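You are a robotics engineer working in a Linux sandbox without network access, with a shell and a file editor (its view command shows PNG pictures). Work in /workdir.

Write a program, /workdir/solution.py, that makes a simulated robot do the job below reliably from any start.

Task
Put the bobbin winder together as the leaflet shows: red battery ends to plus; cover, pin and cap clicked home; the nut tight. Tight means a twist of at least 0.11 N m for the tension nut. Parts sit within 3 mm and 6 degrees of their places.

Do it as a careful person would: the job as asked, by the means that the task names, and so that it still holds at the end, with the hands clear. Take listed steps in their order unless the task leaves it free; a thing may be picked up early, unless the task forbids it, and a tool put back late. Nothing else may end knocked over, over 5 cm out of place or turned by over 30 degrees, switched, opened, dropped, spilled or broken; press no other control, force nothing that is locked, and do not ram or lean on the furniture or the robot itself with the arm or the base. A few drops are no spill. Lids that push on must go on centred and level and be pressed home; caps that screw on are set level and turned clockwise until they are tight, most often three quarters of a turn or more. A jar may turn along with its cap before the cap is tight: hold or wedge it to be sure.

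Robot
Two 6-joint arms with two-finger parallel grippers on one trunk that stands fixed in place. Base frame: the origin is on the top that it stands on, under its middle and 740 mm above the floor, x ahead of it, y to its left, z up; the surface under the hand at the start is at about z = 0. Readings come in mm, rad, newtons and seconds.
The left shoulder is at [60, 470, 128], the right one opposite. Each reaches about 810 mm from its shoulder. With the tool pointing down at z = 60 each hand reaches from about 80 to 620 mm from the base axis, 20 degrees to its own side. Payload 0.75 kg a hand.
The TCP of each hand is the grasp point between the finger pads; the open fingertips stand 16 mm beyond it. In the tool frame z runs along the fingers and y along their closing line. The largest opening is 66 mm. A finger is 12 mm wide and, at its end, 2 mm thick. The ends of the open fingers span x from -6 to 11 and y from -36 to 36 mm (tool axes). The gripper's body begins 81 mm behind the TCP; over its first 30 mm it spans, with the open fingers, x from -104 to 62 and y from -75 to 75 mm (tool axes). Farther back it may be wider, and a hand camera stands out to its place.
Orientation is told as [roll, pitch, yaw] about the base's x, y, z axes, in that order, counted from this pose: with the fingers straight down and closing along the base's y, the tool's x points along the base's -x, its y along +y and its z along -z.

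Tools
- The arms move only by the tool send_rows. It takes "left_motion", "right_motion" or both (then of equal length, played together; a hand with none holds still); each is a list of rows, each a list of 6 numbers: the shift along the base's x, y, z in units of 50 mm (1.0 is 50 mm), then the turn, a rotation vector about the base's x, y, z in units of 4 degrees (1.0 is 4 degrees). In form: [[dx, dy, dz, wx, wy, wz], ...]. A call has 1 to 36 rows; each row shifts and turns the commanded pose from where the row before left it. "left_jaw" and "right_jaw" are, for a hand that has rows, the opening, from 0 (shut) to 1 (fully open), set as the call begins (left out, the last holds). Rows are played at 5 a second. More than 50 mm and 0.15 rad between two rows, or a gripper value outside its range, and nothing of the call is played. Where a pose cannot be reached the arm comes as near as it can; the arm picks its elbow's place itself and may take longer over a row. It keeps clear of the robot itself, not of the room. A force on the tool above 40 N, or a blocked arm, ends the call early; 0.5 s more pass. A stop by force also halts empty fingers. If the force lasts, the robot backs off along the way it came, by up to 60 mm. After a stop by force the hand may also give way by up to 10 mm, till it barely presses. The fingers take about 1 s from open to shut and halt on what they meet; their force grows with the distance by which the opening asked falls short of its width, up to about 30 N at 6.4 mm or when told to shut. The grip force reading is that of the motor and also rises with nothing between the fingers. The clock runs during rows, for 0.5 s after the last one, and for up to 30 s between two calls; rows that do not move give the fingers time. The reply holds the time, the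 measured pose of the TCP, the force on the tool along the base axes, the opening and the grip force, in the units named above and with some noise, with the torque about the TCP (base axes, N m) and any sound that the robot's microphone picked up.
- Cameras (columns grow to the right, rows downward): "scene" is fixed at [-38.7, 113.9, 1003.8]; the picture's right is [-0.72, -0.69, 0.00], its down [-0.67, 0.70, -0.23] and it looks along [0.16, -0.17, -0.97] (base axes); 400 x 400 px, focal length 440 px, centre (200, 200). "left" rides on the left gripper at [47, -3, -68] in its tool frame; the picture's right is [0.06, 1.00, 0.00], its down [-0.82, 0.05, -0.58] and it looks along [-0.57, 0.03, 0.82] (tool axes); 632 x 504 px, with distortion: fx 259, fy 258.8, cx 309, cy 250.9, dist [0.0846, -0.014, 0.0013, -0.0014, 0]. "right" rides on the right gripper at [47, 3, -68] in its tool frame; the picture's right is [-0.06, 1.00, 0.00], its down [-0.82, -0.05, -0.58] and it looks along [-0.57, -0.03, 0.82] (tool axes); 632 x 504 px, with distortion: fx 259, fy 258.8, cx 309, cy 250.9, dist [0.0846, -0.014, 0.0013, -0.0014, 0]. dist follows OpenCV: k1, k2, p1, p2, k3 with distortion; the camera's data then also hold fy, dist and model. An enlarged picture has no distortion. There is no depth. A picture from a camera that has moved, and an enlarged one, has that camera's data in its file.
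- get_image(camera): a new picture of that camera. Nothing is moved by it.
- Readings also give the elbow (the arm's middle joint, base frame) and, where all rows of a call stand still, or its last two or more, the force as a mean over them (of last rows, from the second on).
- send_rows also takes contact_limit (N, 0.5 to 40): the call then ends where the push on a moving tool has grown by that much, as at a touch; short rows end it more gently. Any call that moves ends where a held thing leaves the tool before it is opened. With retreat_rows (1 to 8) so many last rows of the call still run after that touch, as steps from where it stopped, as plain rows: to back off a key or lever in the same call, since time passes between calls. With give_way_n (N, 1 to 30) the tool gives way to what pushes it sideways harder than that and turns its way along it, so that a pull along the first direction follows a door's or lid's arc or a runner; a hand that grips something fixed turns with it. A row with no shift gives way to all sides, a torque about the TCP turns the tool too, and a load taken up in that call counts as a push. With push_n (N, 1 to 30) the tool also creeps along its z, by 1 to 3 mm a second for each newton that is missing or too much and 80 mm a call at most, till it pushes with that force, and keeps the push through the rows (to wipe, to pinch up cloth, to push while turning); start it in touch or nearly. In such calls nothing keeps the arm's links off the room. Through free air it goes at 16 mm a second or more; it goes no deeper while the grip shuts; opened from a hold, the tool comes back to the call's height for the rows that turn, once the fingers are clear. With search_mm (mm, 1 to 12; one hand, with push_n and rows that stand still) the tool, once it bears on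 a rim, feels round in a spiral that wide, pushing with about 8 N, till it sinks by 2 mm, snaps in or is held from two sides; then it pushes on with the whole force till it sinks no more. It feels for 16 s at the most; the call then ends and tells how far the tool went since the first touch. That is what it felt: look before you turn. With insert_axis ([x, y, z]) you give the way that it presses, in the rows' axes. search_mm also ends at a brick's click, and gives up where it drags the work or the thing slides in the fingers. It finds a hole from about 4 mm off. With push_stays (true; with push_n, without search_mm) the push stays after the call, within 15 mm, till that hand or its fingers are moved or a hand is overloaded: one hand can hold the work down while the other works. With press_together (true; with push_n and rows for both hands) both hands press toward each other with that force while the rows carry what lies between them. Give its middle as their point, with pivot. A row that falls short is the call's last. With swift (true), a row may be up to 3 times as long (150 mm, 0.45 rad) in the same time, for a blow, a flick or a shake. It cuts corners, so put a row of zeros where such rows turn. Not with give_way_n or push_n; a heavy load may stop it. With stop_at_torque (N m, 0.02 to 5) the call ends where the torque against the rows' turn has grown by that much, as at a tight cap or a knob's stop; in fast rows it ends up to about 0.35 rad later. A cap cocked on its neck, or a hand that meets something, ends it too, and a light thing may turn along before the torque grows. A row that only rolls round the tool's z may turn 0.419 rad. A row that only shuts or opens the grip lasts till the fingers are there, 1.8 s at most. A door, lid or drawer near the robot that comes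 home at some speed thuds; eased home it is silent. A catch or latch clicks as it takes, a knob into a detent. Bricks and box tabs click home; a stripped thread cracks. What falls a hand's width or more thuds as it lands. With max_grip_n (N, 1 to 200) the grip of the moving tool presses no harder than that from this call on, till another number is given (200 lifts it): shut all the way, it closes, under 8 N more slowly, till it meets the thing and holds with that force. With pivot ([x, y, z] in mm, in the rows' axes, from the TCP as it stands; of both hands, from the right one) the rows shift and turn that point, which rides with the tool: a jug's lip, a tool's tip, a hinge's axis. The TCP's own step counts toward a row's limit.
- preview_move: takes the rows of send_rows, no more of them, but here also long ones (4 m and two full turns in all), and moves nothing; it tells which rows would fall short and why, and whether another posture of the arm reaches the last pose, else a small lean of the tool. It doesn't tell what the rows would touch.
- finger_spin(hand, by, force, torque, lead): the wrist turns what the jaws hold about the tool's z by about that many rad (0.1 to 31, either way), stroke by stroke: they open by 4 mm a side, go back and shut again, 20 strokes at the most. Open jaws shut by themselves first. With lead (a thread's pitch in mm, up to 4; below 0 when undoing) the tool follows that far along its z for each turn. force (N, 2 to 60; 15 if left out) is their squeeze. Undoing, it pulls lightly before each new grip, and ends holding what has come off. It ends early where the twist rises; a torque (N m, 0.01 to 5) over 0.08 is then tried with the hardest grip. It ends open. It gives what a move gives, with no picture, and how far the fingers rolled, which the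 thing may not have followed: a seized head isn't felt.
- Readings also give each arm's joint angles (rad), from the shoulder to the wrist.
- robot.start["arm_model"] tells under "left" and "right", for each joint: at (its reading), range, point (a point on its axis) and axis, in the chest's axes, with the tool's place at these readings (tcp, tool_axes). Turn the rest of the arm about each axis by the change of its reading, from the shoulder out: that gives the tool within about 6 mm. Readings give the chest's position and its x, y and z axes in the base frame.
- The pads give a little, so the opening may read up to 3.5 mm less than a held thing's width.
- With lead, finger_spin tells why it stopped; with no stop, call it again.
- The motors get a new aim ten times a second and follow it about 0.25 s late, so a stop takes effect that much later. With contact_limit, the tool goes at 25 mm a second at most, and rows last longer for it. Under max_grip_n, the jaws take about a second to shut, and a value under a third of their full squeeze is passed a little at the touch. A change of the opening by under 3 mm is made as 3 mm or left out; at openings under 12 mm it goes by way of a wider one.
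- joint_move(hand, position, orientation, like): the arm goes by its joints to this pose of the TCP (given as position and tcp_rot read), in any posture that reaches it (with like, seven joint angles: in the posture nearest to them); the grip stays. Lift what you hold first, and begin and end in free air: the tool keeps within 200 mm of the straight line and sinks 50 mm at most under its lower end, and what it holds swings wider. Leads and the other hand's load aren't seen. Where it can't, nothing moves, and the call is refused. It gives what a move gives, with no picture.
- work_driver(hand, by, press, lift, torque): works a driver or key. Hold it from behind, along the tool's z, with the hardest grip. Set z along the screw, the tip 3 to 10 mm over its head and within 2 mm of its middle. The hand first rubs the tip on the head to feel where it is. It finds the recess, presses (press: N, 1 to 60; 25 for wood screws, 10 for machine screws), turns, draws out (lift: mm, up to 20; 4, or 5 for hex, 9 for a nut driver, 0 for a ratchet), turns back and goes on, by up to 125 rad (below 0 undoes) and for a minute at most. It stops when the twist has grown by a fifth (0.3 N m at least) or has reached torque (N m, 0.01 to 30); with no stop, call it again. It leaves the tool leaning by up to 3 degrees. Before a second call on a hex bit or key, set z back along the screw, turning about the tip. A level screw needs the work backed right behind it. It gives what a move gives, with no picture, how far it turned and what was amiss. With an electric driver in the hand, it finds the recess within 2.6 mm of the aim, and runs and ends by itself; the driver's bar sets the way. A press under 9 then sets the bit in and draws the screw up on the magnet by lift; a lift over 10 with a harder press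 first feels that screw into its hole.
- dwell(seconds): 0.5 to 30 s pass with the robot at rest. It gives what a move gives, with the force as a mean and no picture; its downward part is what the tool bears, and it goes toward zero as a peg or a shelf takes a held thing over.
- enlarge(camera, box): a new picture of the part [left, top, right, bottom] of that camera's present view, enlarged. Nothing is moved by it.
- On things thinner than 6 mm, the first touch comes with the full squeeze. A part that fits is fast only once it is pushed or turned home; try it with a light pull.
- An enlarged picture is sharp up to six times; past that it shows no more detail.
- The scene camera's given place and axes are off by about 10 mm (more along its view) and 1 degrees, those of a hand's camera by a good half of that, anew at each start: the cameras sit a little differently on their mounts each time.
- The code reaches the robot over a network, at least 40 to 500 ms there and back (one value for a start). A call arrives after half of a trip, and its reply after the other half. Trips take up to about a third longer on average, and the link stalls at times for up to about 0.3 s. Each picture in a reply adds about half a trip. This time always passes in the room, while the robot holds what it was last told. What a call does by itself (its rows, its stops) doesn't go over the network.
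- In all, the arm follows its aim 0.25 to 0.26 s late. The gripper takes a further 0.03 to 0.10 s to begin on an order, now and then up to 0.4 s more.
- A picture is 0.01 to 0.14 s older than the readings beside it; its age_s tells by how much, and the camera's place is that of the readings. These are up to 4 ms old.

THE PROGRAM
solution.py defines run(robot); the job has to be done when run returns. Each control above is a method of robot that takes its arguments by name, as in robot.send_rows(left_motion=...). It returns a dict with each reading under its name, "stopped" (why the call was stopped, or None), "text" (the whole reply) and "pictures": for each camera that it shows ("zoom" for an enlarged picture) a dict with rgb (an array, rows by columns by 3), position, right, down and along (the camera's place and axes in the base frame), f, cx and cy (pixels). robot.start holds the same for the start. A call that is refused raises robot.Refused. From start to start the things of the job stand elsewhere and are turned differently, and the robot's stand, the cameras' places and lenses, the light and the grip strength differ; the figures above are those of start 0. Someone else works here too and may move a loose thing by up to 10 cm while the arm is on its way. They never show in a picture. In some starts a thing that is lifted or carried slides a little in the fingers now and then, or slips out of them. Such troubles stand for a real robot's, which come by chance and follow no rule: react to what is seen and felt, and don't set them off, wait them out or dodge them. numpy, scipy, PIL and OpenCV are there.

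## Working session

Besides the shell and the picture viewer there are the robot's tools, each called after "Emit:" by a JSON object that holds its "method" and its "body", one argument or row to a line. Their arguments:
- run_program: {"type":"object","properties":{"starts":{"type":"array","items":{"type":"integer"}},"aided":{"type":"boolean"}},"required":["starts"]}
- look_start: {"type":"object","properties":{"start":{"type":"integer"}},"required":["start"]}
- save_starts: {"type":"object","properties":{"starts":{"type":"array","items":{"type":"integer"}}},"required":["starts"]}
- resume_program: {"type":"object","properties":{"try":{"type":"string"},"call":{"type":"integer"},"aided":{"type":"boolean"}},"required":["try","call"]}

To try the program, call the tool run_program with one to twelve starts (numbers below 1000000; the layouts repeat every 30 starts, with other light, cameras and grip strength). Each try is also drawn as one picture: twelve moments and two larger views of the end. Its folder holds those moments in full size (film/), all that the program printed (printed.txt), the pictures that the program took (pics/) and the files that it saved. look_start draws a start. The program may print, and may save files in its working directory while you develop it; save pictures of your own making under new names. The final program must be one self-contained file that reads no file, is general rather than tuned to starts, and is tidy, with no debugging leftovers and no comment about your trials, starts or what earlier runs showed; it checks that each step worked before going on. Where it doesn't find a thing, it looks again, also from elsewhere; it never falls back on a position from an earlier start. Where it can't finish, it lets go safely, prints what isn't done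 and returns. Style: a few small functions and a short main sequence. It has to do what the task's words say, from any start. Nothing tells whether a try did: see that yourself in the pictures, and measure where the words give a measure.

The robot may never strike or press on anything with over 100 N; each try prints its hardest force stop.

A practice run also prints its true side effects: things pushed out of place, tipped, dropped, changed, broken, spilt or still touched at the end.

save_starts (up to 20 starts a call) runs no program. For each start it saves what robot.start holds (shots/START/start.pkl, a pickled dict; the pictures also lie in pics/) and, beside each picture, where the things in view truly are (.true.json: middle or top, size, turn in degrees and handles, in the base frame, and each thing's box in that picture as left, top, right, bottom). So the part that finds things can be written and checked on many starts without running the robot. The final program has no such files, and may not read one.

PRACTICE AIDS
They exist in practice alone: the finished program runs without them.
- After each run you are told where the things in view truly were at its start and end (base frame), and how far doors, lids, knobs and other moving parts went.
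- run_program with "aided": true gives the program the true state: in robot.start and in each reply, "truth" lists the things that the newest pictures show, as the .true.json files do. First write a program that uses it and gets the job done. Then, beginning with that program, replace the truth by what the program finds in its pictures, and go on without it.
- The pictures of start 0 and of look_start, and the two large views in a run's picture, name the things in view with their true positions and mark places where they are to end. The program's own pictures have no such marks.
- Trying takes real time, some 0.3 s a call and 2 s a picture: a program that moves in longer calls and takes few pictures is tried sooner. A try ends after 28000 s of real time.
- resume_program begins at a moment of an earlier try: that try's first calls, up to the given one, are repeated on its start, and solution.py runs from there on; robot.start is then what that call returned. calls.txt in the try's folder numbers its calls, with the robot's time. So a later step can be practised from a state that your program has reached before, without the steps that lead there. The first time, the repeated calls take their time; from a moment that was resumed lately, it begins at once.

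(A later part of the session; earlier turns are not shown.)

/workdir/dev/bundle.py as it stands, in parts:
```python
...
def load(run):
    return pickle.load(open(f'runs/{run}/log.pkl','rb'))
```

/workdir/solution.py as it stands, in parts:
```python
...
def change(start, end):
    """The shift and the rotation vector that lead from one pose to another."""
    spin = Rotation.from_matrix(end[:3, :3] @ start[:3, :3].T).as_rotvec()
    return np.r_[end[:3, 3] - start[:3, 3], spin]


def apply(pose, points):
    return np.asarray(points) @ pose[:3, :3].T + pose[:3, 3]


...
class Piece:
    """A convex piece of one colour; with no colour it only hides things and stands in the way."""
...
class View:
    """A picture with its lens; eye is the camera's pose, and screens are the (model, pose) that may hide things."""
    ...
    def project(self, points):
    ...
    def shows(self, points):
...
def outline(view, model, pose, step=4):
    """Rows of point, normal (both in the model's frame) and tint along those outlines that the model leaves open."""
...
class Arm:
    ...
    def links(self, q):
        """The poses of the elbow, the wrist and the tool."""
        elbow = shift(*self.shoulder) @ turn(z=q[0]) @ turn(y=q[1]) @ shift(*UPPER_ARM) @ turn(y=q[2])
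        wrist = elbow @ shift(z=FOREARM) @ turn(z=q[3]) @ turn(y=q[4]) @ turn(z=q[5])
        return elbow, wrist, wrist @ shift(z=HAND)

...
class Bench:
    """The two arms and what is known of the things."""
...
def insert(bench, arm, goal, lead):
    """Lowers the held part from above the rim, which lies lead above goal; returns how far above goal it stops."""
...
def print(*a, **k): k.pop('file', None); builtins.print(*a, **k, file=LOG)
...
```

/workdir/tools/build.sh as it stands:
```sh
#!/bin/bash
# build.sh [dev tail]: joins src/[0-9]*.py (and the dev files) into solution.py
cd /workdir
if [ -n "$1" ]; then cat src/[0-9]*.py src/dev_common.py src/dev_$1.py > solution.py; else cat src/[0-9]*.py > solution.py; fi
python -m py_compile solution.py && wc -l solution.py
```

View /workdir/view/m.png

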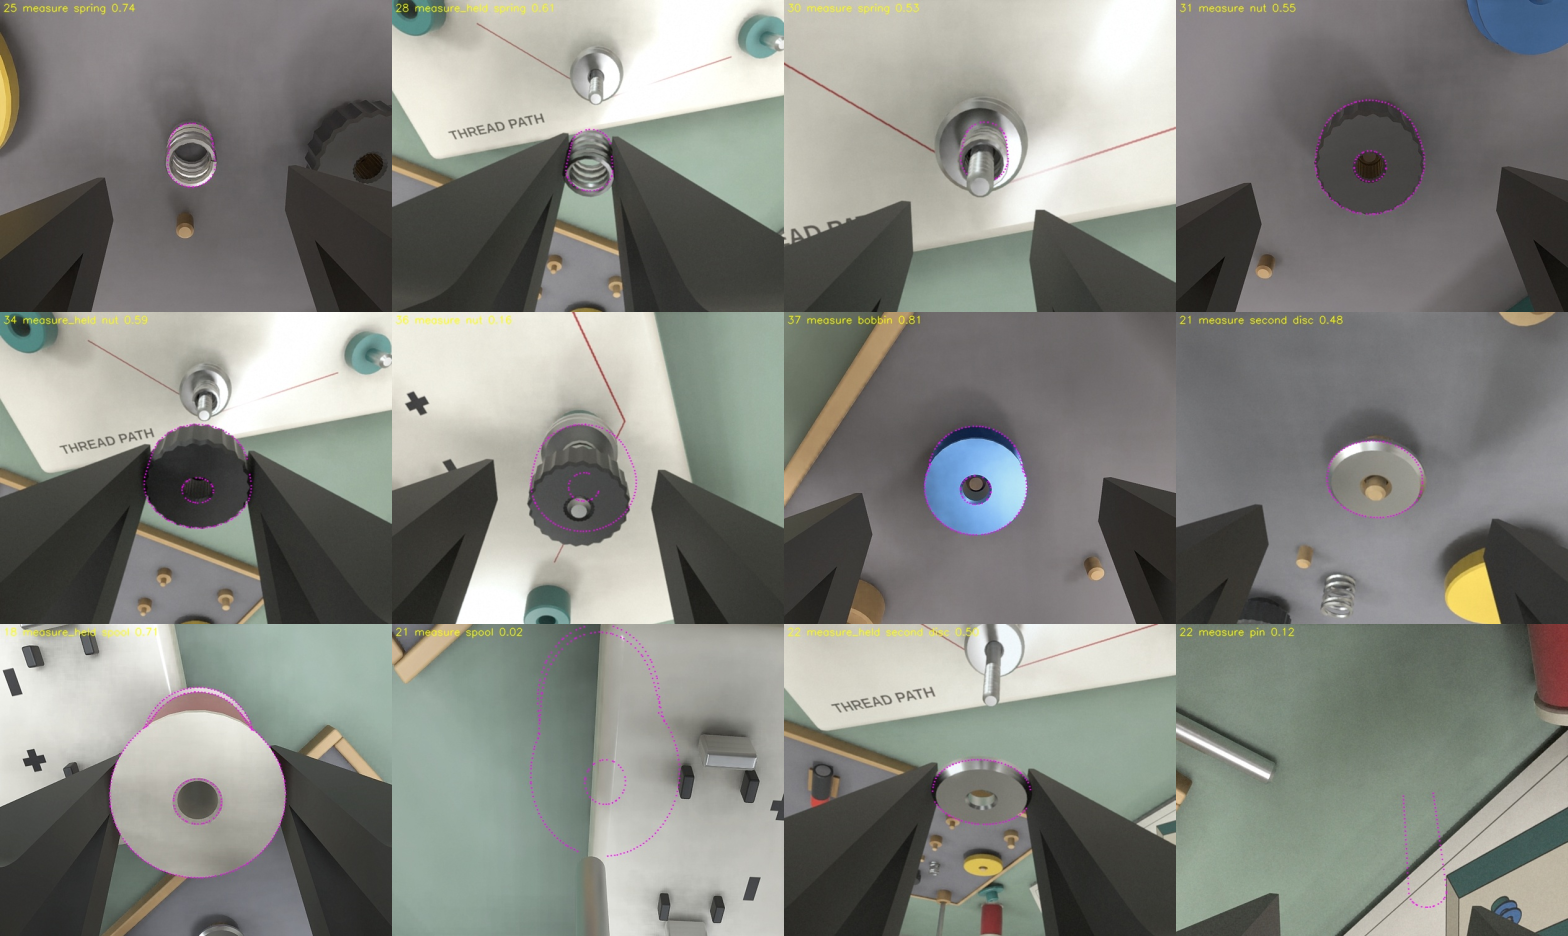

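```bash
cd /workdir; tools/build.sh >/dev/null; cp solution.py /tmp/core.py; cat > tools/off.py <<'E'
import sys,pickle,glob,cv2,numpy as np,os,subprocess
os.system('cat /workdir/src/[0-9]*.py > /tmp/core.py'); sys.path.insert(0,'/tmp')
from core import *
import core
np.set_printoptions(precision=2,suppress=True,linewidth=200)
def unpack(d):
    raw=cv2.imdecode(d['png'],1)
    v=View(dict(rgb=raw,f=d['focal'][0],fy=d['focal'][1],cx=d['centre'][0]+.5,cy=d['centre'][1]+.5,dist=d['dist']))
    v.eye=d['eye']; v.raw=raw; v.joints=d['joints']; v.screens=[([Piece(c,k) for c,k in m],p) for m,p in d['screens']]; return v
def overlay(view, items, label=''):
    im = np.ascontiguousarray(view.raw[..., ::-1]).copy()
    im = (255 * (im / 255.) ** .8).astype(np.uint8)
    for model, pose, col in items:
        rows = outline(view, model, pose, 5)
        P = apply(pose, rows[:, :3]); ok = view.shows(P)
        for u in view.project(P[ok]): cv2.circle(im, tuple(np.round(u * 8).astype(int)), 5, col, -1, cv2.LINE_AA, 3)
    cv2.putText(im, label, (5, 18), 0, .55, (0, 255, 255), 1, cv2.LINE_AA)
    return im
class FakeRobot:
    def __init__(s,n=0): s.start=pickle.load(open(f'/workdir/shots/{n}/start.pkl','rb'))
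E
cat > /tmp/a.py <<'E'
sys_path=__import__('sys').path.insert(0,'/workdir/tools')
from off import *
D=pickle.load(open('/workdir/runs/024_start5/data.pkl','rb')); arm=Bench(FakeRobot()).left
def tau(q,F,T):
    J=np.stack([change(arm.links(q)[2],arm.links(q+d)[2])/1e-5 for d in np.eye(6)*1e-5],1); J[:3]/=1000
    return -J.T@np.r_[F,T]
for k in range(6):
    a,b,c=D[3*k:3*k+3]
    dq=(a[1]-a[0])-(b[1]-b[0]); dt=tau(a[0],a[2],a[3])-tau(b[0],b[2],b[3])
    print(k,dq*1000,dt,dt[k]/dq[k], a[2],b[2])
E
python /tmp/a.py
```

```text
0 [16.69 -0.98  1.13  6.11 -1.44  2.29] [ 1.7   0.23  0.5   0.92  0.12 -0.08] 102.03904414479905 [-2.93, -0.44, 14.94] [0.21, 4.43, 14.13]
1 [-0.31 40.64  0.05  0.09 -0.69  1.64] [-0.14  3.68  0.08 -0.09 -1.78  0.01] 90.49894031179183 [-3.88, 4.84, 20.76] [2.65, -1.95, 6.14]
2 [-2.34  4.12 25.42 -0.06  0.46 -1.3 ] [-0.17  5.04  7.79 -0.05  2.07 -0.02] 306.3229427862575 [5.29, -4.09, 17.91] [-3.63, 3.43, 2.83]
3 [ 4.01  0.35 -0.37 23.94  1.29 -1.57] [1.45 0.46 0.95 1.07 0.21 0.11] 44.60890271760092 [-1.06, -3.07, 13.49] [1.29, 2.21, 11.84]
4 [-1.78  0.5  -0.63  2.15 29.59 -4.98] [-0.03 -0.39  2.36 -0.14  2.18 -0.08] 73.54430987243622 [2.11, -2.19, 8.47] [-4.11, 3.18, 13.74]
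5 [-0.28  1.03 -1.21  1.75  1.51  2.73] [ 0.02  0.75  0.26  0.01 -0.22  0.01] 3.7768832321085433 [-1.53, 1.36, 11.54] [-0.63, 0.65, 8.71]
```

```bash
cd /workdir; ls; ls src tools runs | head -120; wc -l src/*.py; cat tools/build.sh
```

```text
__pycache__
dev
pics
runs
shots
solution.py
src
start0
tools
view
runs:
003_start5
004_start8
005_start7
006_start26
007_start26
008_start24
009_start10
009_start17
009_start23
010_start0
010_start1
011_start0
012_start6
013_start6
014_start14
014_start6
015_start14
016_start8
017_start6
018_start17
019_start17
020_start17
021_start17
021_start5
022_start5
023_start17
023_start2
023_start28
023_start6
024_start10
024_start17
024_start5
024_start6

src:
10_geometry.py
20_things.py
30_vision.py
40_arm.py
50_bench.py
60_look.py
70_plan.py
80_handle.py
dev_common.py
dev_t1.py
dev_t2.py
dev_t3.py
dev_t4.py

tools:
build.sh
lay.py
mont.py
off.py
tab.py
  126 src/10_geometry.py
   91 src/20_things.py
  149 src/30_vision.py
  212 src/40_arm.py
  105 src/50_bench.py
  130 src/60_look.py
   85 src/70_plan.py
  140 src/80_handle.py
  102 src/dev_common.py
   20 src/dev_t1.py
   21 src/dev_t2.py
   14 src/dev_t3.py
   18 src/dev_t4.py
 1213 total
#!/bin/bash
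# build.sh [dev tail]: joins src/[0-9]*.py (and the dev files) into solution.py
cd /workdir
if [ -n "$1" ]; then cat src/[0-9]*.py src/dev_common.py src/dev_$1.py > solution.py; else cat src/[0-9]*.py > solution.py; fi
python -m py_compile solution.py && wc -l solution.py
```

```bash
cd /workdir; cat src/00*.py src/10_geometry.py src/20_things.py src/30_vision.py
```

```text
"""Puts the bobbin winder together.

The left arm does the fitting; the right arm passes it the parts that lie out of its reach.
Things are found and measured by fitting the outlines of convex models to the hand cameras'
pictures. Lengths are in mm and angles in rad, and poses are 4 x 4 matrices in the base frame.
"""
import itertools
from functools import cached_property, lru_cache

import cv2
import numpy as np
from numpy.linalg import inv, norm
from scipy.optimize import least_squares
from scipy.spatial import ConvexHull
from scipy.spatial.transform import Rotation

DEG = np.pi / 180


class Setback(Exception):
    """A step did not work out."""


# ---------------------------------------------------------------- geometry

def shift(x=0, y=0, z=0):
    pose = np.eye(4)
    pose[:3, 3] = x, y, z
    return pose


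def turn(x=0, y=0, z=0):
    pose = np.eye(4)
    pose[:3, :3] = cv2.Rodrigues(np.array([x, y, z], float))[0]
    return pose


def twist(six):
    """The pose made of a shift and a rotation vector."""
    return shift(*six[:3]) @ turn(*six[3:])


def change(start, end):
    """The shift and the rotation vector that lead from one pose to another."""
    spin = Rotation.from_matrix(end[:3, :3] @ start[:3, :3].T).as_rotvec()
    return np.r_[end[:3, 3] - start[:3, 3], spin]


def apply(pose, points):
    return np.asarray(points) @ pose[:3, :3].T + pose[:3, 3]


def yaw_of(pose):
    return np.arctan2(pose[1, 0], pose[0, 0])


def unit(vectors):
    return vectors / (norm(vectors, axis=-1, keepdims=True) + 1e-12)


def grid(*axes):
    return np.stack(np.meshgrid(*axes, indexing="ij"), -1).reshape(-1, len(axes))


def span(reach, step):
    return np.arange(-(reach // step), reach // step + 1) * step


class Piece:
    """A convex piece of one colour; with no colour it only hides things and stands in the way."""

    def __init__(self, colour, corners):
        self.colour, self.corners = colour, np.array(corners, float)
        hull = ConvexHull(self.corners)
        self.planes, self.triangles = hull.equations, hull.simplices
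        self.walls = np.unique(hull.equations.round(6), axis=0)
        self.middle = self.corners.mean(0)
        self.radius = norm(self.corners - self.middle, axis=1).max()
        face, k = np.nonzero(hull.neighbors > np.arange(len(hull.simplices))[:, None])
        self.edge_faces = np.c_[face, hull.neighbors[face, k]]
        self.edge_ends = np.c_[hull.simplices[face, (k + 1) % 3], hull.simplices[face, (k + 2) % 3]]

    def moved(self, pose):
        return Piece(self.colour, apply(pose, self.corners))

    def gap(self, points):
        return (points @ self.walls[:, :3].T + self.walls[:, 3]).max(1)

    def hit(self, eye, points):
        """Where the rays from eye (0) to points (1) enter the piece; infinite where they miss."""
        entry, rays = np.full(len(points), np.inf), points - eye
        near = norm(np.cross(rays, self.middle - eye), axis=1) < self.radius * norm(rays, axis=1)
        if near.any():
            slope = rays[near] @ self.walls[:, :3].T + 1e-12
            cross = -(self.walls[:, :3] @ eye + self.walls[:, 3]) / slope
            first = np.where(slope < 0, cross, 0).max(1)
            entry[near] = np.where(first < np.where(slope > 0, cross, np.inf).min(1), first, np.inf)
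        return entry

    @cached_property
    def cloud(self):
        """Points spread over the surface."""
        step, points = np.clip(self.radius / 18, 2, 9), []
        for a, b, c in self.corners[self.triangles]:
            n = int(max(norm(a - b), norm(b - c), norm(c - a)) / step * 1.5) + 2
            u = grid(*[np.linspace(0, 1, n)] * 2)
            points.append(a + u[u.sum(1) < 1.001] @ np.array([b - a, c - a]))
        points = np.vstack(points)
        return points[np.unique(np.round(points / step), axis=0, return_index=True)[1]]


def lathe(colour, profile, x=0, y=0):
    """A round piece with a profile of (radius, height) points."""
    around = np.arange(32) * np.pi / 16
    return Piece(colour, [(x + r * np.cos(a), y + r * np.sin(a), z) for r, z in profile for a in around])


def drum(colour, radius, bottom, top, x=0, y=0, bevel=0):
    profile = [(radius - bevel, bottom), (radius, bottom + bevel), (radius, top - bevel), (radius - bevel, top)]
    return lathe(colour, sorted(set(profile)), x, y)


def box(colour, middle, size, bevel=0):
    rounding = unit(grid(*[(0, 1)] * 3)[1:])
    return Piece(colour, [np.add(middle, side * (np.divide(size, 2) - bevel + bevel * way))
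                          for side in grid(*[(-1, 1)] * 3) for way in rounding])


# ---------------------------------------------------------------- the things and their places

DECK, TRAY_FLOOR = 36, 8
SOCKET, STUD, SPINDLE = (-80, 10), (-5, -34), (75, -34)
DOWN = turn(y=np.pi)


def bore(radius, z, colour="black"):
    return drum(colour, radius, z, z + 0.02)


def body_model():
    model = [box("white", (0, 0, DECK / 2), (240, 140, DECK), 4),
             drum("teal", 11, DECK, 50, *SOCKET), drum("teal", 10, DECK, 46, *STUD), drum("teal", 9, DECK, 46, *SPINDLE),
             lathe("metal", [(3, 46), (3, 82.5), (2, 84)], *STUD), lathe("metal", [(3, 46), (3, 60.5), (2, 62)], *SPINDLE)]
    model += [box("black", (40 + x, 36 + y, DECK + 3.5), (5.8, 2.9, 7)) for x in (-47, -8.8, 8.8, 47) for y in (-9.15, 9.15)]
    model += [box("metal", (40 + x, 36, DECK + 6), (4, 14, 12)) for x in (-55.8, 0, 55.8)]
    for x in (0, -55.8):
        model += [box("black", (x + 54.6, 16.1, DECK), (8.1, 3.5, 0.1)),
                  box("black", (x + 80.7, 13.8, DECK), (7.8, 2.7, 0.1)), box("black", (x + 80.7, 13.8, DECK), (2.7, 7.8, 0.1))]
    return model


def tray_model():
    model = [box(None, (0, 0, 3.95), (279, 259, 7.9)), drum("wood", 10.5, TRAY_FLOOR, 25, 100, 90)]
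    for side in (-1, 1):
        model += [box("wood", (0, side * 128, 10), (280, 4, 4)), box("wood", (0, side * 130, 4), (280, 0.1, 8)),
                  box("wood", (side * 138, 0, 10), (4, 260, 4)), box("wood", (side * 140, 0, 4), (0.1, 260, 8))]
        model += [box("wood", (-90, y + side * 9, 9.5), (30, 4.8, 3)) for y in (-35, -90)]
    model += [drum("wood", 2.5, TRAY_FLOOR, 14, x, 25) for x in (0, 50)]
    model += [drum(None, 8, TRAY_FLOOR, 14, x, y) for x, y in ((-100, 90), (-35, 90), (-100, 25), (-50, 25), (100, 25))]
    return model + [drum(None, 3, 14, 22, x, y) for x, y in ((-100, 90), (-35, 90), (-100, 25), (-50, 25), (100, 25))]


def leaflet_model():
    sheet = [(x, y + back, z) for x in (-210, 210) for y, z in ((-96, 0), (94, 263)) for back in (0, 2)]
    return [Piece("white", sheet), Piece(None, [(x, y, z) for x in (-190, 190) for y, z in ((-85, 0), (94, 0), (94, 245))])]


class Thing:
    """Something on the table. Its frame has the origin in the middle of its underside."""

    def __init__(self, name, model, width=0, bite=0, depth=0, squeeze=25, symmetry="round"):
        self.name, self.model, self.symmetry = name, model, symmetry
        self.width, self.squeeze = width, squeeze
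        self.bite, self.depth = bite, depth
        self.room, self.lift = 9, 20
        self.offsets = {"roll": (0, 21, -21), "half": (0, 25, -25, 50, -50)}.get(symmetry, (0,))
        self.corners = np.vstack([piece.corners for piece in model])
        self.height = self.corners[:, 2].max()
        self.pose = None
        self.seat = None

    @cached_property
    def cloud(self):
        return np.vstack([piece.cloud for piece in self.model])


def make_things():
    """A part is gripped across its width at the height bite, the fingertips going depth beyond that."""
    along_x = shift(z=7) @ turn(y=np.pi / 2)
    battery = [drum("black", 7, -25, 8).moved(along_x), drum("red", 7, 8, 24).moved(along_x)]
    disc = [lathe("metal", [(10.5, 0), (12.5, 1.3), (12.5, 2.7), (10.5, 4)]), bore(4, 4, "metal")]
    spool = [drum("white", 19, 0, 2.3), drum("red", 17.8, 2.3, 53.7), drum("white", 19, 53.7, 56), bore(5.2, 56)]
    things = [
        Thing("body", body_model(), symmetry=None), Thing("tray", tray_model(), symmetry=None),
        Thing("leaflet", leaflet_model(), symmetry=None),
        Thing("first battery", battery, 14, 7, 3.5, 25, "roll"), Thing("second battery", battery, 14, 7, 3.5, 25, "roll"),
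        Thing("cover", [box("teal", (0, 0, 9.5), (123, 28.6, 19), 0.5)], 28.6, 13, 7, 25, "half"),
        Thing("pin", [drum("metal", 3.7, 0, 98, bevel=1.4)], 7.4, 80, 10, 25),
        Thing("rest", [drum("yellow", 23, 0, 7, bevel=0.8), bore(5.3, 7, "metal")], 46, 3.5, 5),
        Thing("spool", spool, 37, 46, 10),
        Thing("cap", [drum("teal", 20, 0, 4, bevel=0.6), drum("teal", 8.7, 4, 16, bevel=0.6), bore(4.1, 16)], 17.4, 11, 5),
        Thing("first disc", disc, 25, 2, 4), Thing("second disc", disc, 25, 2, 4),
        Thing("spring", [drum("metal", 5.8, 0, 14)], 11.6, 8, 5, 15),
        Thing("nut", [drum("black", 13.3, 5, 15, bevel=0.5), drum(None, 7, 0, 5), bore(3.9, 15, "metal")], 26.6, 10, 4),
        Thing("bobbin", [drum("blue", 12.6, 0, 1), drum(None, 6, 1, 10), drum("blue", 12.6, 10, 11), bore(3.8, 11)], 25.2, 5.5, 7)]
    return {thing.name: thing for thing in things}


TRAY_PLACES = {"first battery": (-90, -35, 8), "second battery": (-90, -90, 8), "cover": (50, -65, 8),
               "pin": (100, 90, 8), "rest": (-35, 90, 15), "cap": (-100, 90, 15), "first disc": (-100, 25, 16),
               "second disc": (-50, 25, 16), "spring": (0, 25, 8), "nut": (50, 25, 8), "bobbin": (100, 25, 14)}

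# In the leaflet's order: the part's place on the body, and how far above it the part first meets its seat.
SEATS = {"first battery": ((12, 36, DECK), 12), "second battery": ((68, 36, DECK), 12), "cover": ((40, 36, DECK), 14),
         "pin": ((*SOCKET, DECK), 14), "rest": ((*SOCKET, 50), 84), "spool": ((*SOCKET, 57), 77), "cap": ((*SOCKET, 118), 16),
         "first disc": ((*STUD, 46), 38), "second disc": ((*STUD, 50), 34), "spring": ((*STUD, 54), 30),
         "nut": ((*STUD, 68), 16), "bobbin": ((*SPINDLE, 46), 16)}


# ---------------------------------------------------------------- fitting models to pictures

# Weights on log red, green and blue that tell a colour from what lies behind it; metal may be lighter or darker.
TINTS = {"teal": (-1, 0.5, 0.5), "yellow": (0.5, 0.5, -1), "red": (1, -0.5, -0.5), "blue": (-1, 0, 1),
         "wood": (1, 0, -1), "black": (-0.2, -0.2, -0.2), "white": (0.6, 0, 0), "metal": (0, 0, 0)}


class View:
    """A picture with its lens; eye is the camera's pose, and screens are the (model, pose) that may hide things."""

    def __init__(self, picture):
        self.rgb = cv2.GaussianBlur(np.asarray(picture["rgb"], np.float32), (0, 0), 0.6)
        self.size = np.array(self.rgb.shape[1::-1])
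        self.focal = np.array([picture["f"], picture.get("fy", picture["f"])])
        self.centre = np.array([picture["cx"], picture["cy"]]) - 0.5
        self.distortion = picture.get("dist", [0] * 5)
        self.eye, self.screens = np.eye(4), []

    def project(self, points):
        local = (points - self.eye[:3, 3]) @ self.eye[:3, :3]
        x, y = np.moveaxis(np.clip(local[..., :2] / np.maximum(local[..., 2:], 1e-3), -1.6, 1.6), -1, 0)
        k1, k2, p1, p2, k3 = self.distortion
        r = x * x + y * y
        radial = 1 + r * (k1 + r * (k2 + r * k3))
        bent = [x * radial + 2 * p1 * x * y + p2 * (r + 2 * x * x), y * radial + 2 * p2 * x * y + p1 * (r + 2 * y * y)]
        return np.stack(bent, -1) * self.focal + self.centre

    def inside(self, pixels):
        return ((pixels > 3) & (pixels < self.size - 4)).all(-1)

    def sample(self, pixels):
        return cv2.remap(self.rgb, pixels.astype(np.float32), None, cv2.INTER_LINEAR, borderMode=cv2.BORDER_REPLICATE)

    def scale(self, point):
        """Pixels to the mm at that point."""
        return self.focal[0] / norm(point - self.eye[:3, 3])

    def shows(self, points):
        shown = self.inside(self.project(points))
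        for model, pose in self.screens:
            back = inv(pose)
            eye, local = apply(back, self.eye[:3, 3]), apply(back, points)
            for piece in model:
                shown &= piece.hit(eye, local) > 1 - 0.7 / norm(local - eye, axis=1)
        return shown


def silhouette(piece, eye, step):
    """Points along the outline of a piece, step rad apart as seen from eye, with their outward normals."""
    facing = piece.planes[:, :3] @ eye + piece.planes[:, 3] > 0
    rim = facing[piece.edge_faces[:, 0]] != facing[piece.edge_faces[:, 1]]
    if not rim.any():
        return np.zeros((0, 3)), np.zeros((0, 3))
    a, b = piece.corners[piece.edge_ends[rim].T]
    normals = np.cross(unit(a - eye), unit(b - eye))
    along = np.r_[0, np.cumsum(norm(normals, axis=1))]
    normals = unit(normals) * np.sign(((a - piece.middle) * normals).sum(1))[:, None]
    count = int(np.clip(along[-1] / step, 10, 300))
    at = (np.arange(count) + 0.5) / count * along[-1]
    k = np.searchsorted(along, at) - 1
    return a[k] + (b - a)[k] * ((at - along[k]) / np.diff(along)[k])[:, None], normals[k]


def outline(view, model, pose, step=4):
    """Rows of point, normal (both in the model's frame) and tint along those outlines that the model leaves open."""
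    eye, rows = apply(inv(pose), view.eye[:3, 3]), []
    for index, piece in enumerate(model):
        if piece.colour:
            points, normals = silhouette(piece, eye, step / view.focal[0])
            rows.append(np.c_[points, normals, np.tile([*TINTS[piece.colour], index], (len(points), 1))])
    rows = np.vstack(rows)
    beside, shown = rows[:, :3] + 0.3 * rows[:, 3:6], np.ones(len(rows), bool)
    colours = np.array([piece.colour for piece in model])[rows[:, 9].astype(int)]
    for index, piece in enumerate(model):
        limit = np.where(colours == piece.colour, 1e9, 1 - 0.5 / norm(beside - eye, axis=1))
        shown &= (piece.hit(eye, beside) > limit) | (rows[:, 9] == index)
    return rows[shown, :9]


def across(view, rows, pose):
    """The outline's pixels and the outward directions there."""
    points, normals = apply(pose, rows[:, :3]), rows[:, 3:6] @ pose[:3, :3].T
    pixels = view.project(points)
    tangent = view.project(points + 0.05 * unit(np.cross(normals, points - view.eye[:3, 3]))) - pixels
    out = unit(tangent[:, ::-1] * (-1, 1))
    return pixels, out * np.sign(((view.project(points + 0.05 * normals) - pixels) * out).sum(1))[:, None]


def contrast(inner, outer, tints):
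    """How well pairs of colours fit the inside and the outside of an outline."""
    step = np.log((inner + 12) / (outer + 12))
    return np.where(tints.any(-1), (step * tints).sum(-1), 0.6 * np.abs(step.mean(-1)))


def find_edges(view, model, pose, reach):
    """For points of the outline: the best edge within reach pixels, its direction and its weight."""
    rows = outline(view, model, pose)
    rows = rows[view.shows(apply(pose, rows[:, :3] + 0.3 * rows[:, 3:6]))]
    if not len(rows):
        return None
    pixels, out = across(view, rows, pose)
    offsets = span(reach + 2, 0.5)
    colours = view.sample(pixels[:, None] + out[:, None] * offsets[:, None])
    slope, offsets = norm(colours[:, :-4] - colours[:, 4:], axis=2), offsets[3:-3]
    score = np.minimum(contrast(colours[:, 1:-5], colours[:, 5:-1], rows[:, None, 6:]), 0.25)
    score *= (slope[:, 1:-1] >= slope[:, :-2]) & (slope[:, 1:-1] > slope[:, 2:])
    score *= np.exp(-0.5 * (offsets / reach) ** 2)
    k, best = np.arange(len(rows)), score.argmax(1)
    a, b, c = (slope[k, best + i] for i in range(3))
    found = offsets[best] + np.clip(0.25 * (a - c) / np.minimum(a - 2 * b + c, -1e-6), -0.5, 0.5)
    return rows[:, :3], pixels + out * found[:, None], out, np.clip((score[k, best] - 0.02) / 0.08, 0, 1)


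def fit(views, model, guess, doubt, reaches=(10, 6, 4, 2, 2)):
    """Pulls the model onto the edges; doubt is how far guess may be off along and about the model's axes.

    Returns the pose, the share of the outline that lies on edges, and the fit's information matrix.
    """
    move, prior = np.zeros(6), np.diag(np.array(doubt, float) ** -2)
    for reach in reaches:
        found = [(view, *edges) for view in views if (edges := find_edges(view, model, guess @ twist(move), reach))]
        if sum(len(edges[1]) for edges in found) < 8:
            return guess, 0, prior

        def misses(six):
            pose = guess @ twist(six)
            return np.concatenate([((view.project(apply(pose, points)) - pixels) * out).sum(1)
                                   for view, points, pixels, out, _ in found])

        weights = np.concatenate([edges[4] for edges in found])
        for tight in 0.5 * 0.6 ** np.arange(4):
            miss = misses(move)
            slopes = np.stack([(misses(move + d) - miss) / 1e-4 for d in np.eye(6) * 1e-4], 1)
            trust = weights / (1 + (miss / (reach * tight + 0.4)) ** 2) ** 2
            information = slopes.T @ (slopes * trust[:, None]) + prior
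            move = move - np.linalg.solve(information, slopes.T @ (trust * miss) + prior @ move)
    return guess @ twist(move), (weights * (np.abs(misses(move)) < 1.2)).mean(), information


def sweep(view, model, pose, shifts, gap, count=60):
    """Scores the model's outline, with colours taken gap mm to either side, at each shift from pose."""
    rows = outline(view, model, pose, max(2, min(12, 2 * view.scale(pose[:3, 3]))))
    rows = rows[np.linspace(0, len(rows) - 1, min(count, len(rows))).astype(int)]
    points, out = apply(pose, rows[:, :3]), across(view, rows, pose)[1] * max(1.2, gap * view.scale(pose[:3, 3]))
    pixels = view.project(points + shifts[:, None])
    score = contrast(view.sample(pixels - out), view.sample(pixels + out), rows[:, 6:])
    return (np.clip(score, -0.2, 0.25) * view.inside(pixels)).mean(1)cat: 'src/00*.py': No such file or directory
```

```bash
cd /workdir; cat src/40_arm.py src/50_bench.py
```

```text
# ---------------------------------------------------------------- the arms

UPPER_ARM, FOREARM, HAND = np.array([59.55, 0, 300]), 300, 199.8
PAD_X, TIP_Z, OPEN = 2.5, 16, 66
LOWEST, HIGHEST = np.array([-60 * DEG, -1.2, 0.45, -2, 0.2, -3]), np.array([76.6 * DEG, 1.18, 2.95, 2, 2.15, 3])
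SPARE = np.array([0.014, 0.05, 0.17, 0.1, 0.08, 0.1])
STIFFNESS = np.array([100, 140, 100, 40, 40, 40])
# Joint friction: how far the command leads a sliding joint, and a lead under which it only creeps.
LAG, CREEP = np.array([2, 0, 7, 3, 3.5, 1.5]) / 1000, np.array([2.4, 0, 5, 4, 5, 4]) / 1000


def finger_model(width, colour="black", slack=0):
    tip = [(-2.6 - slack, 0.1 - slack, TIP_Z + slack), (7.6 + slack, 0.1 - slack, TIP_Z + slack),
           (-2.6 - slack, 1.6 + slack, TIP_Z + slack), (7.6 + slack, 1.6 + slack, TIP_Z + slack)]
    neck = [(-10.3 - slack, 2 - slack, -10), (12 + slack, 2 - slack, -10), (-8, 15.1 + slack, -10), (11.7 + slack, 15.1 + slack, -10)]
    root = [(-30, 3, -81), (25, 3, -81), (-25, 48, -81), (25, 48, -81)]
    return [Piece(shade, [(x, side * (width / 2 + y), z) for x, y, z in corners])
            for side in (-1, 1) for shade, corners in ((colour, tip + neck), (None, neck + root))]


@lru_cache(None)
def hand_model(width):
    return finger_model(width, None, 0.5) + [box(None, (-21, 0, -115), (166, 150, 68)), box(None, (0, 0, -195), (90, 90, 92))]


def told_camera(picture):
    pose = shift(*picture["position"])
    pose[:3, :3] = Rotation.from_matrix(np.c_[picture["right"], picture["down"], picture["along"]]).as_matrix()
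    return pose


class Arm:
    """An arm with its hand and camera. Joint angles are as read; poses are true ones, by the calibration."""

    def __init__(self, robot, name):
        self.robot, self.name, self.side = robot, name, 1 if name == "left" else -1
        self.shoulder = np.array([60, 470 * self.side, 128])
        self.errors = np.zeros(12)
        self.held = self.grip = None
        self.opening, self.heard = OPEN, ""
        self.read(robot.start)
        self.aim, self.adrift = self.joints, True
        self.plain = View(robot.start["pictures"][name])
        self.camera = self.told_mount = inv(self.pose) @ told_camera(robot.start["pictures"][name])

    def links(self, q):
        """The poses of the elbow, the wrist and the tool."""
        elbow = shift(*self.shoulder) @ turn(z=q[0]) @ turn(y=q[1]) @ shift(*UPPER_ARM) @ turn(y=q[2])
        wrist = elbow @ shift(z=FOREARM) @ turn(z=q[3]) @ turn(y=q[4]) @ turn(z=q[5])
        return elbow, wrist, wrist @ shift(z=HAND)

    def angles(self, tool):
        x, y, z = tool[:3, 3] - HAND * tool[:3, 2] - self.shoulder
        upper, crook = norm(UPPER_ARM), np.arctan2(UPPER_ARM[0], UPPER_ARM[2])
        bend = np.arccos(np.clip((x * x + y * y + z * z - upper ** 2 - FOREARM ** 2) / (2 * upper * FOREARM), -1, 1))
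        lean = np.arctan2(np.hypot(x, y), z) - np.arctan2(FOREARM * np.sin(bend), upper + FOREARM * np.cos(bend))
        w = (turn(z=np.arctan2(y, x)) @ turn(y=lean + bend)).T @ tool
        return np.array([np.arctan2(y, x), lean - crook, bend + crook, np.arctan2(w[1, 2], w[0, 2]),
                         np.arccos(np.clip(w[2, 2], -1, 1)), np.arctan2(w[2, 1], -w[2, 0])])

    def true_pose(self, q):
        return self.links(q + self.errors[:6])[2] @ twist(self.errors[6:])

    def solve(self, pose, spare=0):
        """The joint angles for a pose; None where the arm cannot take it with a share of SPARE left over."""
        q = self.angles(pose @ inv(twist(self.errors[6:]))) - self.errors[:6]
        inward = q * (-self.side, 1, 1, 1, 1, 1)
        return q if ((LOWEST + spare * SPARE < inward) & (inward < HIGHEST - spare * SPARE)).all() else None

    def read(self, reply):
        self.reply = reply
        tool = shift(*reply[self.name + "_position"])
        tool[:3, :3] = Rotation.from_euler("xyz", reply[self.name + "_tcp_rot"]).as_matrix()
        self.joints = self.angles(tool @ DOWN)
        self.width, self.load = reply[self.name + "_width"], reply[self.name + "_force"][2]
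        self.heard += "".join(line for line in reply["text"].splitlines() if line.startswith("heard"))

    @property
    def pose(self):
        return self.true_pose(self.joints)

    def friction(self, q):
        """The command's offset that bears the arm's weight, and the leads that slide and creep each joint."""
        reach = norm(self.links(q)[1][:2, 3] - self.shoulder[:2])
        band = np.eye(6)[1] * (0.0065 + 2.5e-5 * reach)
        return np.array([0, -4.7e-5 * reach, -0.0065, 0, 0.0005, 0]), LAG + band, CREEP + 0.6 * band

    def leading(self, q, motion):
        weight, lag, _ = self.friction(q)
        return q + weight + lag * np.clip(motion / 0.004, -1, 1)

    def send(self, aims, opening=None, **options):
        """Commands these joint angles, a row each."""
        tools, rows = [self.links(q)[2] for q in [self.aim, *aims]], []
        for start, end in zip(tools, tools[1:]):
            step = change(start, end)
            count = int(max(norm(step[:3]) / 45, norm(step[3:]) / 0.14)) + 1
            rows += [(step / count / np.repeat([50, 4 * DEG], 3)).tolist()] * count
        if opening is not None:
            self.opening = opening
            options[self.name + "_jaw"] = float(np.clip(opening / OPEN, 0, 1))
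        for first in range(0, len(rows), 36):
            self.read(self.robot.send_rows(**{self.name + "_motion": rows[first:first + 36]}, **options))
            if self.reply["stopped"] or "short" in self.reply["text"]:
                self.aim, self.adrift = self.joints, True
                raise Setback(f"the {self.name} arm was stopped")
        self.aim = aims[-1]

    def follow(self, path, opening=None, **options):
        """Takes the joints along a path, the command leading each by its friction."""
        aims = [self.leading(q, (q - before) * len(path)) for before, q in zip([self.joints, *path], path)]
        self.send(aims + aims[-1:], opening, **options)

    def line(self, start, goal, step):
        """The joint path of a straight move, or None."""
        move = change(start, goal)
        count = int(max(norm(move[:3]) / step, norm(move[3:]) / 0.08)) + 1
        path = [self.solve(shift(*start[:3, 3] + part[:3]) @ turn(*part[3:]) @ shift(*-start[:3, 3]) @ start)
                for part in np.linspace(0, move, count + 1)[1:]]
        return None if any(q is None for q in path) else path

    def move(self, goal, step=8, opening=None, **options):
        path = self.line(self.pose, goal, step)
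        if path is None:
            raise Setback(f"the {self.name} arm cannot go straight there")
        self.follow(path, opening, **options)

    def rest(self, rows=1, opening=None, **options):
        """Holds still with no push, while the jaws move."""
        self.send([self.joints + self.friction(self.joints)[0]] * rows, opening, **options)

    def settle(self, goal, point, within=0.4):
        """Brings a point of the tool to where it is at goal, sliding joints that are far off and creeping the others."""
        target = self.solve(goal)
        for _ in range(0 if target is None else 8):
            off = change(self.pose @ shift(*point), goal @ shift(*point))
            if norm(off[:2]) < within and abs(off[2]) < 2 and norm(off[3:]) < 0.015:
                break
            miss = target - self.joints
            weight, lag, creep = self.friction(self.joints)
            lead = np.where(np.abs(miss) > 0.004, miss + lag * np.sign(miss), creep * np.clip(miss / 0.001, -1, 1))
            self.send([self.joints + weight + lead] * 5)

    def lower(self, goal, point, stops, free=np.inf, force=7):
        """Goes down toward goal, pausing at the heights in stops, till something bears the hand; tells if it did.

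        Above the height free it steers so that a point of the tool comes straight down.
        """
        height, steer, idle = change(goal, self.pose)[2], np.zeros(2), self.load
        for stop in [stop for stop in stops if stop < height - 0.5]:
            path = self.line(shift(*steer, height) @ goal, shift(*steer, stop) @ goal, 2.01)
            if path is None:
                raise Setback(f"the {self.name} arm cannot go straight down there")
            motion = self.angles(shift(z=stop - 12) @ goal) - self.angles(shift(z=stop) @ goal)
            self.send([self.leading(q, motion) for q in path])
            height, off = stop, change(goal @ shift(*point), self.pose @ shift(*point))
            if stop > free:
                steer, idle = np.clip(steer - 0.7 * off[:2], -2.5, 2.5), self.load
            elif self.load - idle > force:
                return True
        return False

    def press(self, goal, point, force):
        """Pushes straight down above goal, ever harder up to force or till a catch is heard."""
        self.heard = ""
        for push in np.arange(8, force + 1, 4):
            level = shift(z=change(goal, self.pose)[2] - 0.5) @ goal
            q = self.angles(level @ inv(twist(self.errors[6:]))) - self.errors[:6]
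            sink = [(apply(self.true_pose(q) - self.true_pose(q + d), point))[2] / 0.1 for d in np.eye(6) * 1e-4]
            aim = self.leading(q, self.angles(shift(z=-12) @ level) - self.angles(level)) + push * np.array(sink) / STIFFNESS
            self.send(list(np.linspace(self.aim, aim, 4)[1:]) + [aim])
            print("    press", push, change(goal @ shift(*point), self.pose @ shift(*point))[:3], self.reply[self.name + "_force"])
            if self.heard or self.load > force + 2:
                break

    def feel(self, force, width):
        """Lets the robot press down and, within width, search for the opening that the held part belongs in."""
        self.rest()
        options = {"search_mm": width, "insert_axis": [0, 0, -1]} if width else {}
        self.read(self.robot.send_rows(**{self.name + "_motion": [[0] * 6] * 10}, push_n=force, **options))
        self.aim, self.adrift = self.joints + self.friction(self.joints)[0], True

    def anchor(self):
        """After a stop the robot's commanded pose is not known exactly; a joint move sets it anew."""
        tool = self.links(self.aim)[2]
        try:
            self.read(self.robot.joint_move(
                hand=self.name, position=tool[:3, 3].tolist(), like=self.reply[self.name + "_joint angles"],
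                orientation=Rotation.from_matrix((tool @ DOWN)[:3, :3]).as_euler("xyz").tolist()))
            self.adrift = False
        except self.robot.Refused:
            pass

    def picture(self, points=None):
        """A view from the hand's camera, enlarged around these points if there are any."""
        if points is None:
            picture = self.robot.get_image(camera=self.name)["pictures"][self.name]
        else:
            self.plain.eye = self.pose @ self.camera
            pixels, size = self.plain.project(points), self.plain.size
            part = max((np.ptp(pixels, axis=0) / size).max(), self.plain.scale(points.mean(0)) / 6)
            half = size * np.clip(part, 1 / 6, 1) / 2
            middle = np.clip((pixels.min(0) + pixels.max(0)) / 2, half, size - half)
            corners = np.r_[middle - half, middle + half].round().astype(int).tolist()
            picture = self.robot.enlarge(camera=self.name, box=corners)["pictures"]["zoom"]
        view = View(picture)
        self.joints = view.joints = self.angles(told_camera(picture) @ inv(self.told_mount))
        view.eye = self.pose @ self.camera
        view.screens = [(hand_model(round(self.width))[:4], self.pose)]
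        return view


# ---------------------------------------------------------------- what stands where, and ways around it

RIGHT_WALL = -545
FRAME = [drum(None, 50, 0, 70), drum(None, 28, 70, 600)] + [drum(None, 85, 0, 200, 60, y) for y in (-470, 470)]


class Bench:
    """The two arms and what is known of the things."""

    def __init__(self, robot):
        self.left, self.right = Arm(robot, "left"), Arm(robot, "right")
        self.things = make_things()
        self.body, self.tray, self.leaflet = (self.things[name] for name in ("body", "tray", "leaflet"))
        self.sightings = []
        self.random = np.random.default_rng(0)

    def standing(self, *but):
        """The things whose place is known and that are in no hand."""
        return [t for t in self.things.values()
                if t.pose is not None and t not in (self.left.held, self.right.held, *but)]

    def cloud(self, *but):
        return np.vstack([piece.cloud for piece in FRAME] + [apply(t.pose, t.cloud) for t in self.standing(*but)])

    def floor(self, points):
        """The height of the flat surface under each point."""
        height = np.zeros(len(points))
        for thing, half, level in (self.tray, (140, 130), TRAY_FLOOR), (self.body, (120, 70), DECK):
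            if thing.pose is not None:
                height[(np.abs(apply(inv(thing.pose), points)[:, :2]) < half).all(1)] = level
        return height

    def put(self, thing, pose):
        """Notes a thing's new pose; the fitted parts go with the body."""
        thing.pose = pose
        for part in self.things.values():
            if part.seat is not None and thing is self.body:
                part.pose = pose @ part.seat

    def clearance(self, arm, q, cloud, opening=None):
        """The least gap between the room and the hand with what it holds; given an opening, for the bare hand at work."""
        tool, elbow = arm.true_pose(q), arm.links(q + arm.errors[:6])[0]
        shapes = [(hand_model(round(opening or arm.width)), tool)]
        shapes += [(arm.held.model, tool @ arm.grip)] if arm.held and not opening else []
        back_wall = 590 if self.leaflet.pose is None else self.leaflet.pose[0, 3] + 105
        gap = min(30, 3 * (elbow[1, 3] - RIGHT_WALL - 50))
        for model, pose in shapes:
            local = apply(inv(pose), cloud[norm(cloud - pose[:3, 3], axis=1) < 260])
            for piece in model:
                corners, near = apply(pose, piece.corners), local[norm(local - piece.middle, axis=1) < piece.radius + 30]
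                above_table = corners[piece.corners[:, 2] < (0 if opening else np.inf), 2].min()
                gap = min(gap, above_table, back_wall - corners[:, 0].max(), corners[:, 1].min() - RIGHT_WALL,
                          piece.gap(near).min() if len(near) else 30)
        return gap


def raised(arm, q, height):
    """Joint angles with the hand about so much higher."""
    lifted = arm.solve(shift(z=height) @ arm.true_pose(q))
    return q - np.eye(6)[1] * height / 450 if lifted is None else lifted


def route(bench, arm, goal):
    """A clear joint path from where the arm is to the joint angles goal."""
    cloud, start = bench.cloud(), arm.joints
    rooms = [(arm.true_pose(q)[:3, 3], min(bench.clearance(arm, q, cloud), 20) - 4) for q in (start, goal)]

    def clear(q):
        tip = arm.true_pose(q)[:3, 3]
        return bench.clearance(arm, q, cloud) > min(18, *[room + 0.15 * norm(tip - end) for end, room in rooms])

    def path_by(stops):
        path = []
        for a, b in zip([start, *stops], [*stops, goal]):
            count = int(max(np.abs((b - a) / (0.06, 0.06, 0.07, 0.1, 0.1, 0.12))) + 1)
            path += list(np.linspace(a, b, count + 1)[1:])
        return path if all(clear(q) for q in path[1::2] + path[::2]) else None

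    for up, down in (0, 0), (40, 40), (90, 40), (40, 90), (90, 90), (150, 90), (90, 150), (150, 150):
        if path := path_by([raised(arm, q, height) for q, height in ((start, up), (goal, down)) if height]):
            return path
    for _ in range(200):
        up, down = bench.random.uniform(0, 120, 2)
        heading, reach, height = bench.random.uniform((0.2, 280, 160), (1.3, 480, 300))
        over = arm.solve(shift(*arm.shoulder[:2], height) @ turn(z=-arm.side * heading) @ shift(reach)
                         @ turn(z=bench.random.uniform(-2, 2)) @ DOWN)
        if over is not None and (path := path_by([raised(arm, start, up), over, raised(arm, goal, down)])):
            return path
    raise Setback(f"no clear way for the {arm.name} arm")


def travel(bench, arm, pose, opening=None):
    goal = arm.solve(pose)
    if goal is None:
        raise Setback(f"out of the {arm.name} arm's reach")
    arm.follow(route(bench, arm, goal), opening)
    arm.anchor()


def park(bench, arm):
    pose = shift(330, 400 * arm.side, 210) @ turn(z=-0.3 * arm.side) @ DOWN
    if norm(arm.pose[:3, 3] - pose[:3, 3]) > 40:
        travel(bench, arm, pose)
```

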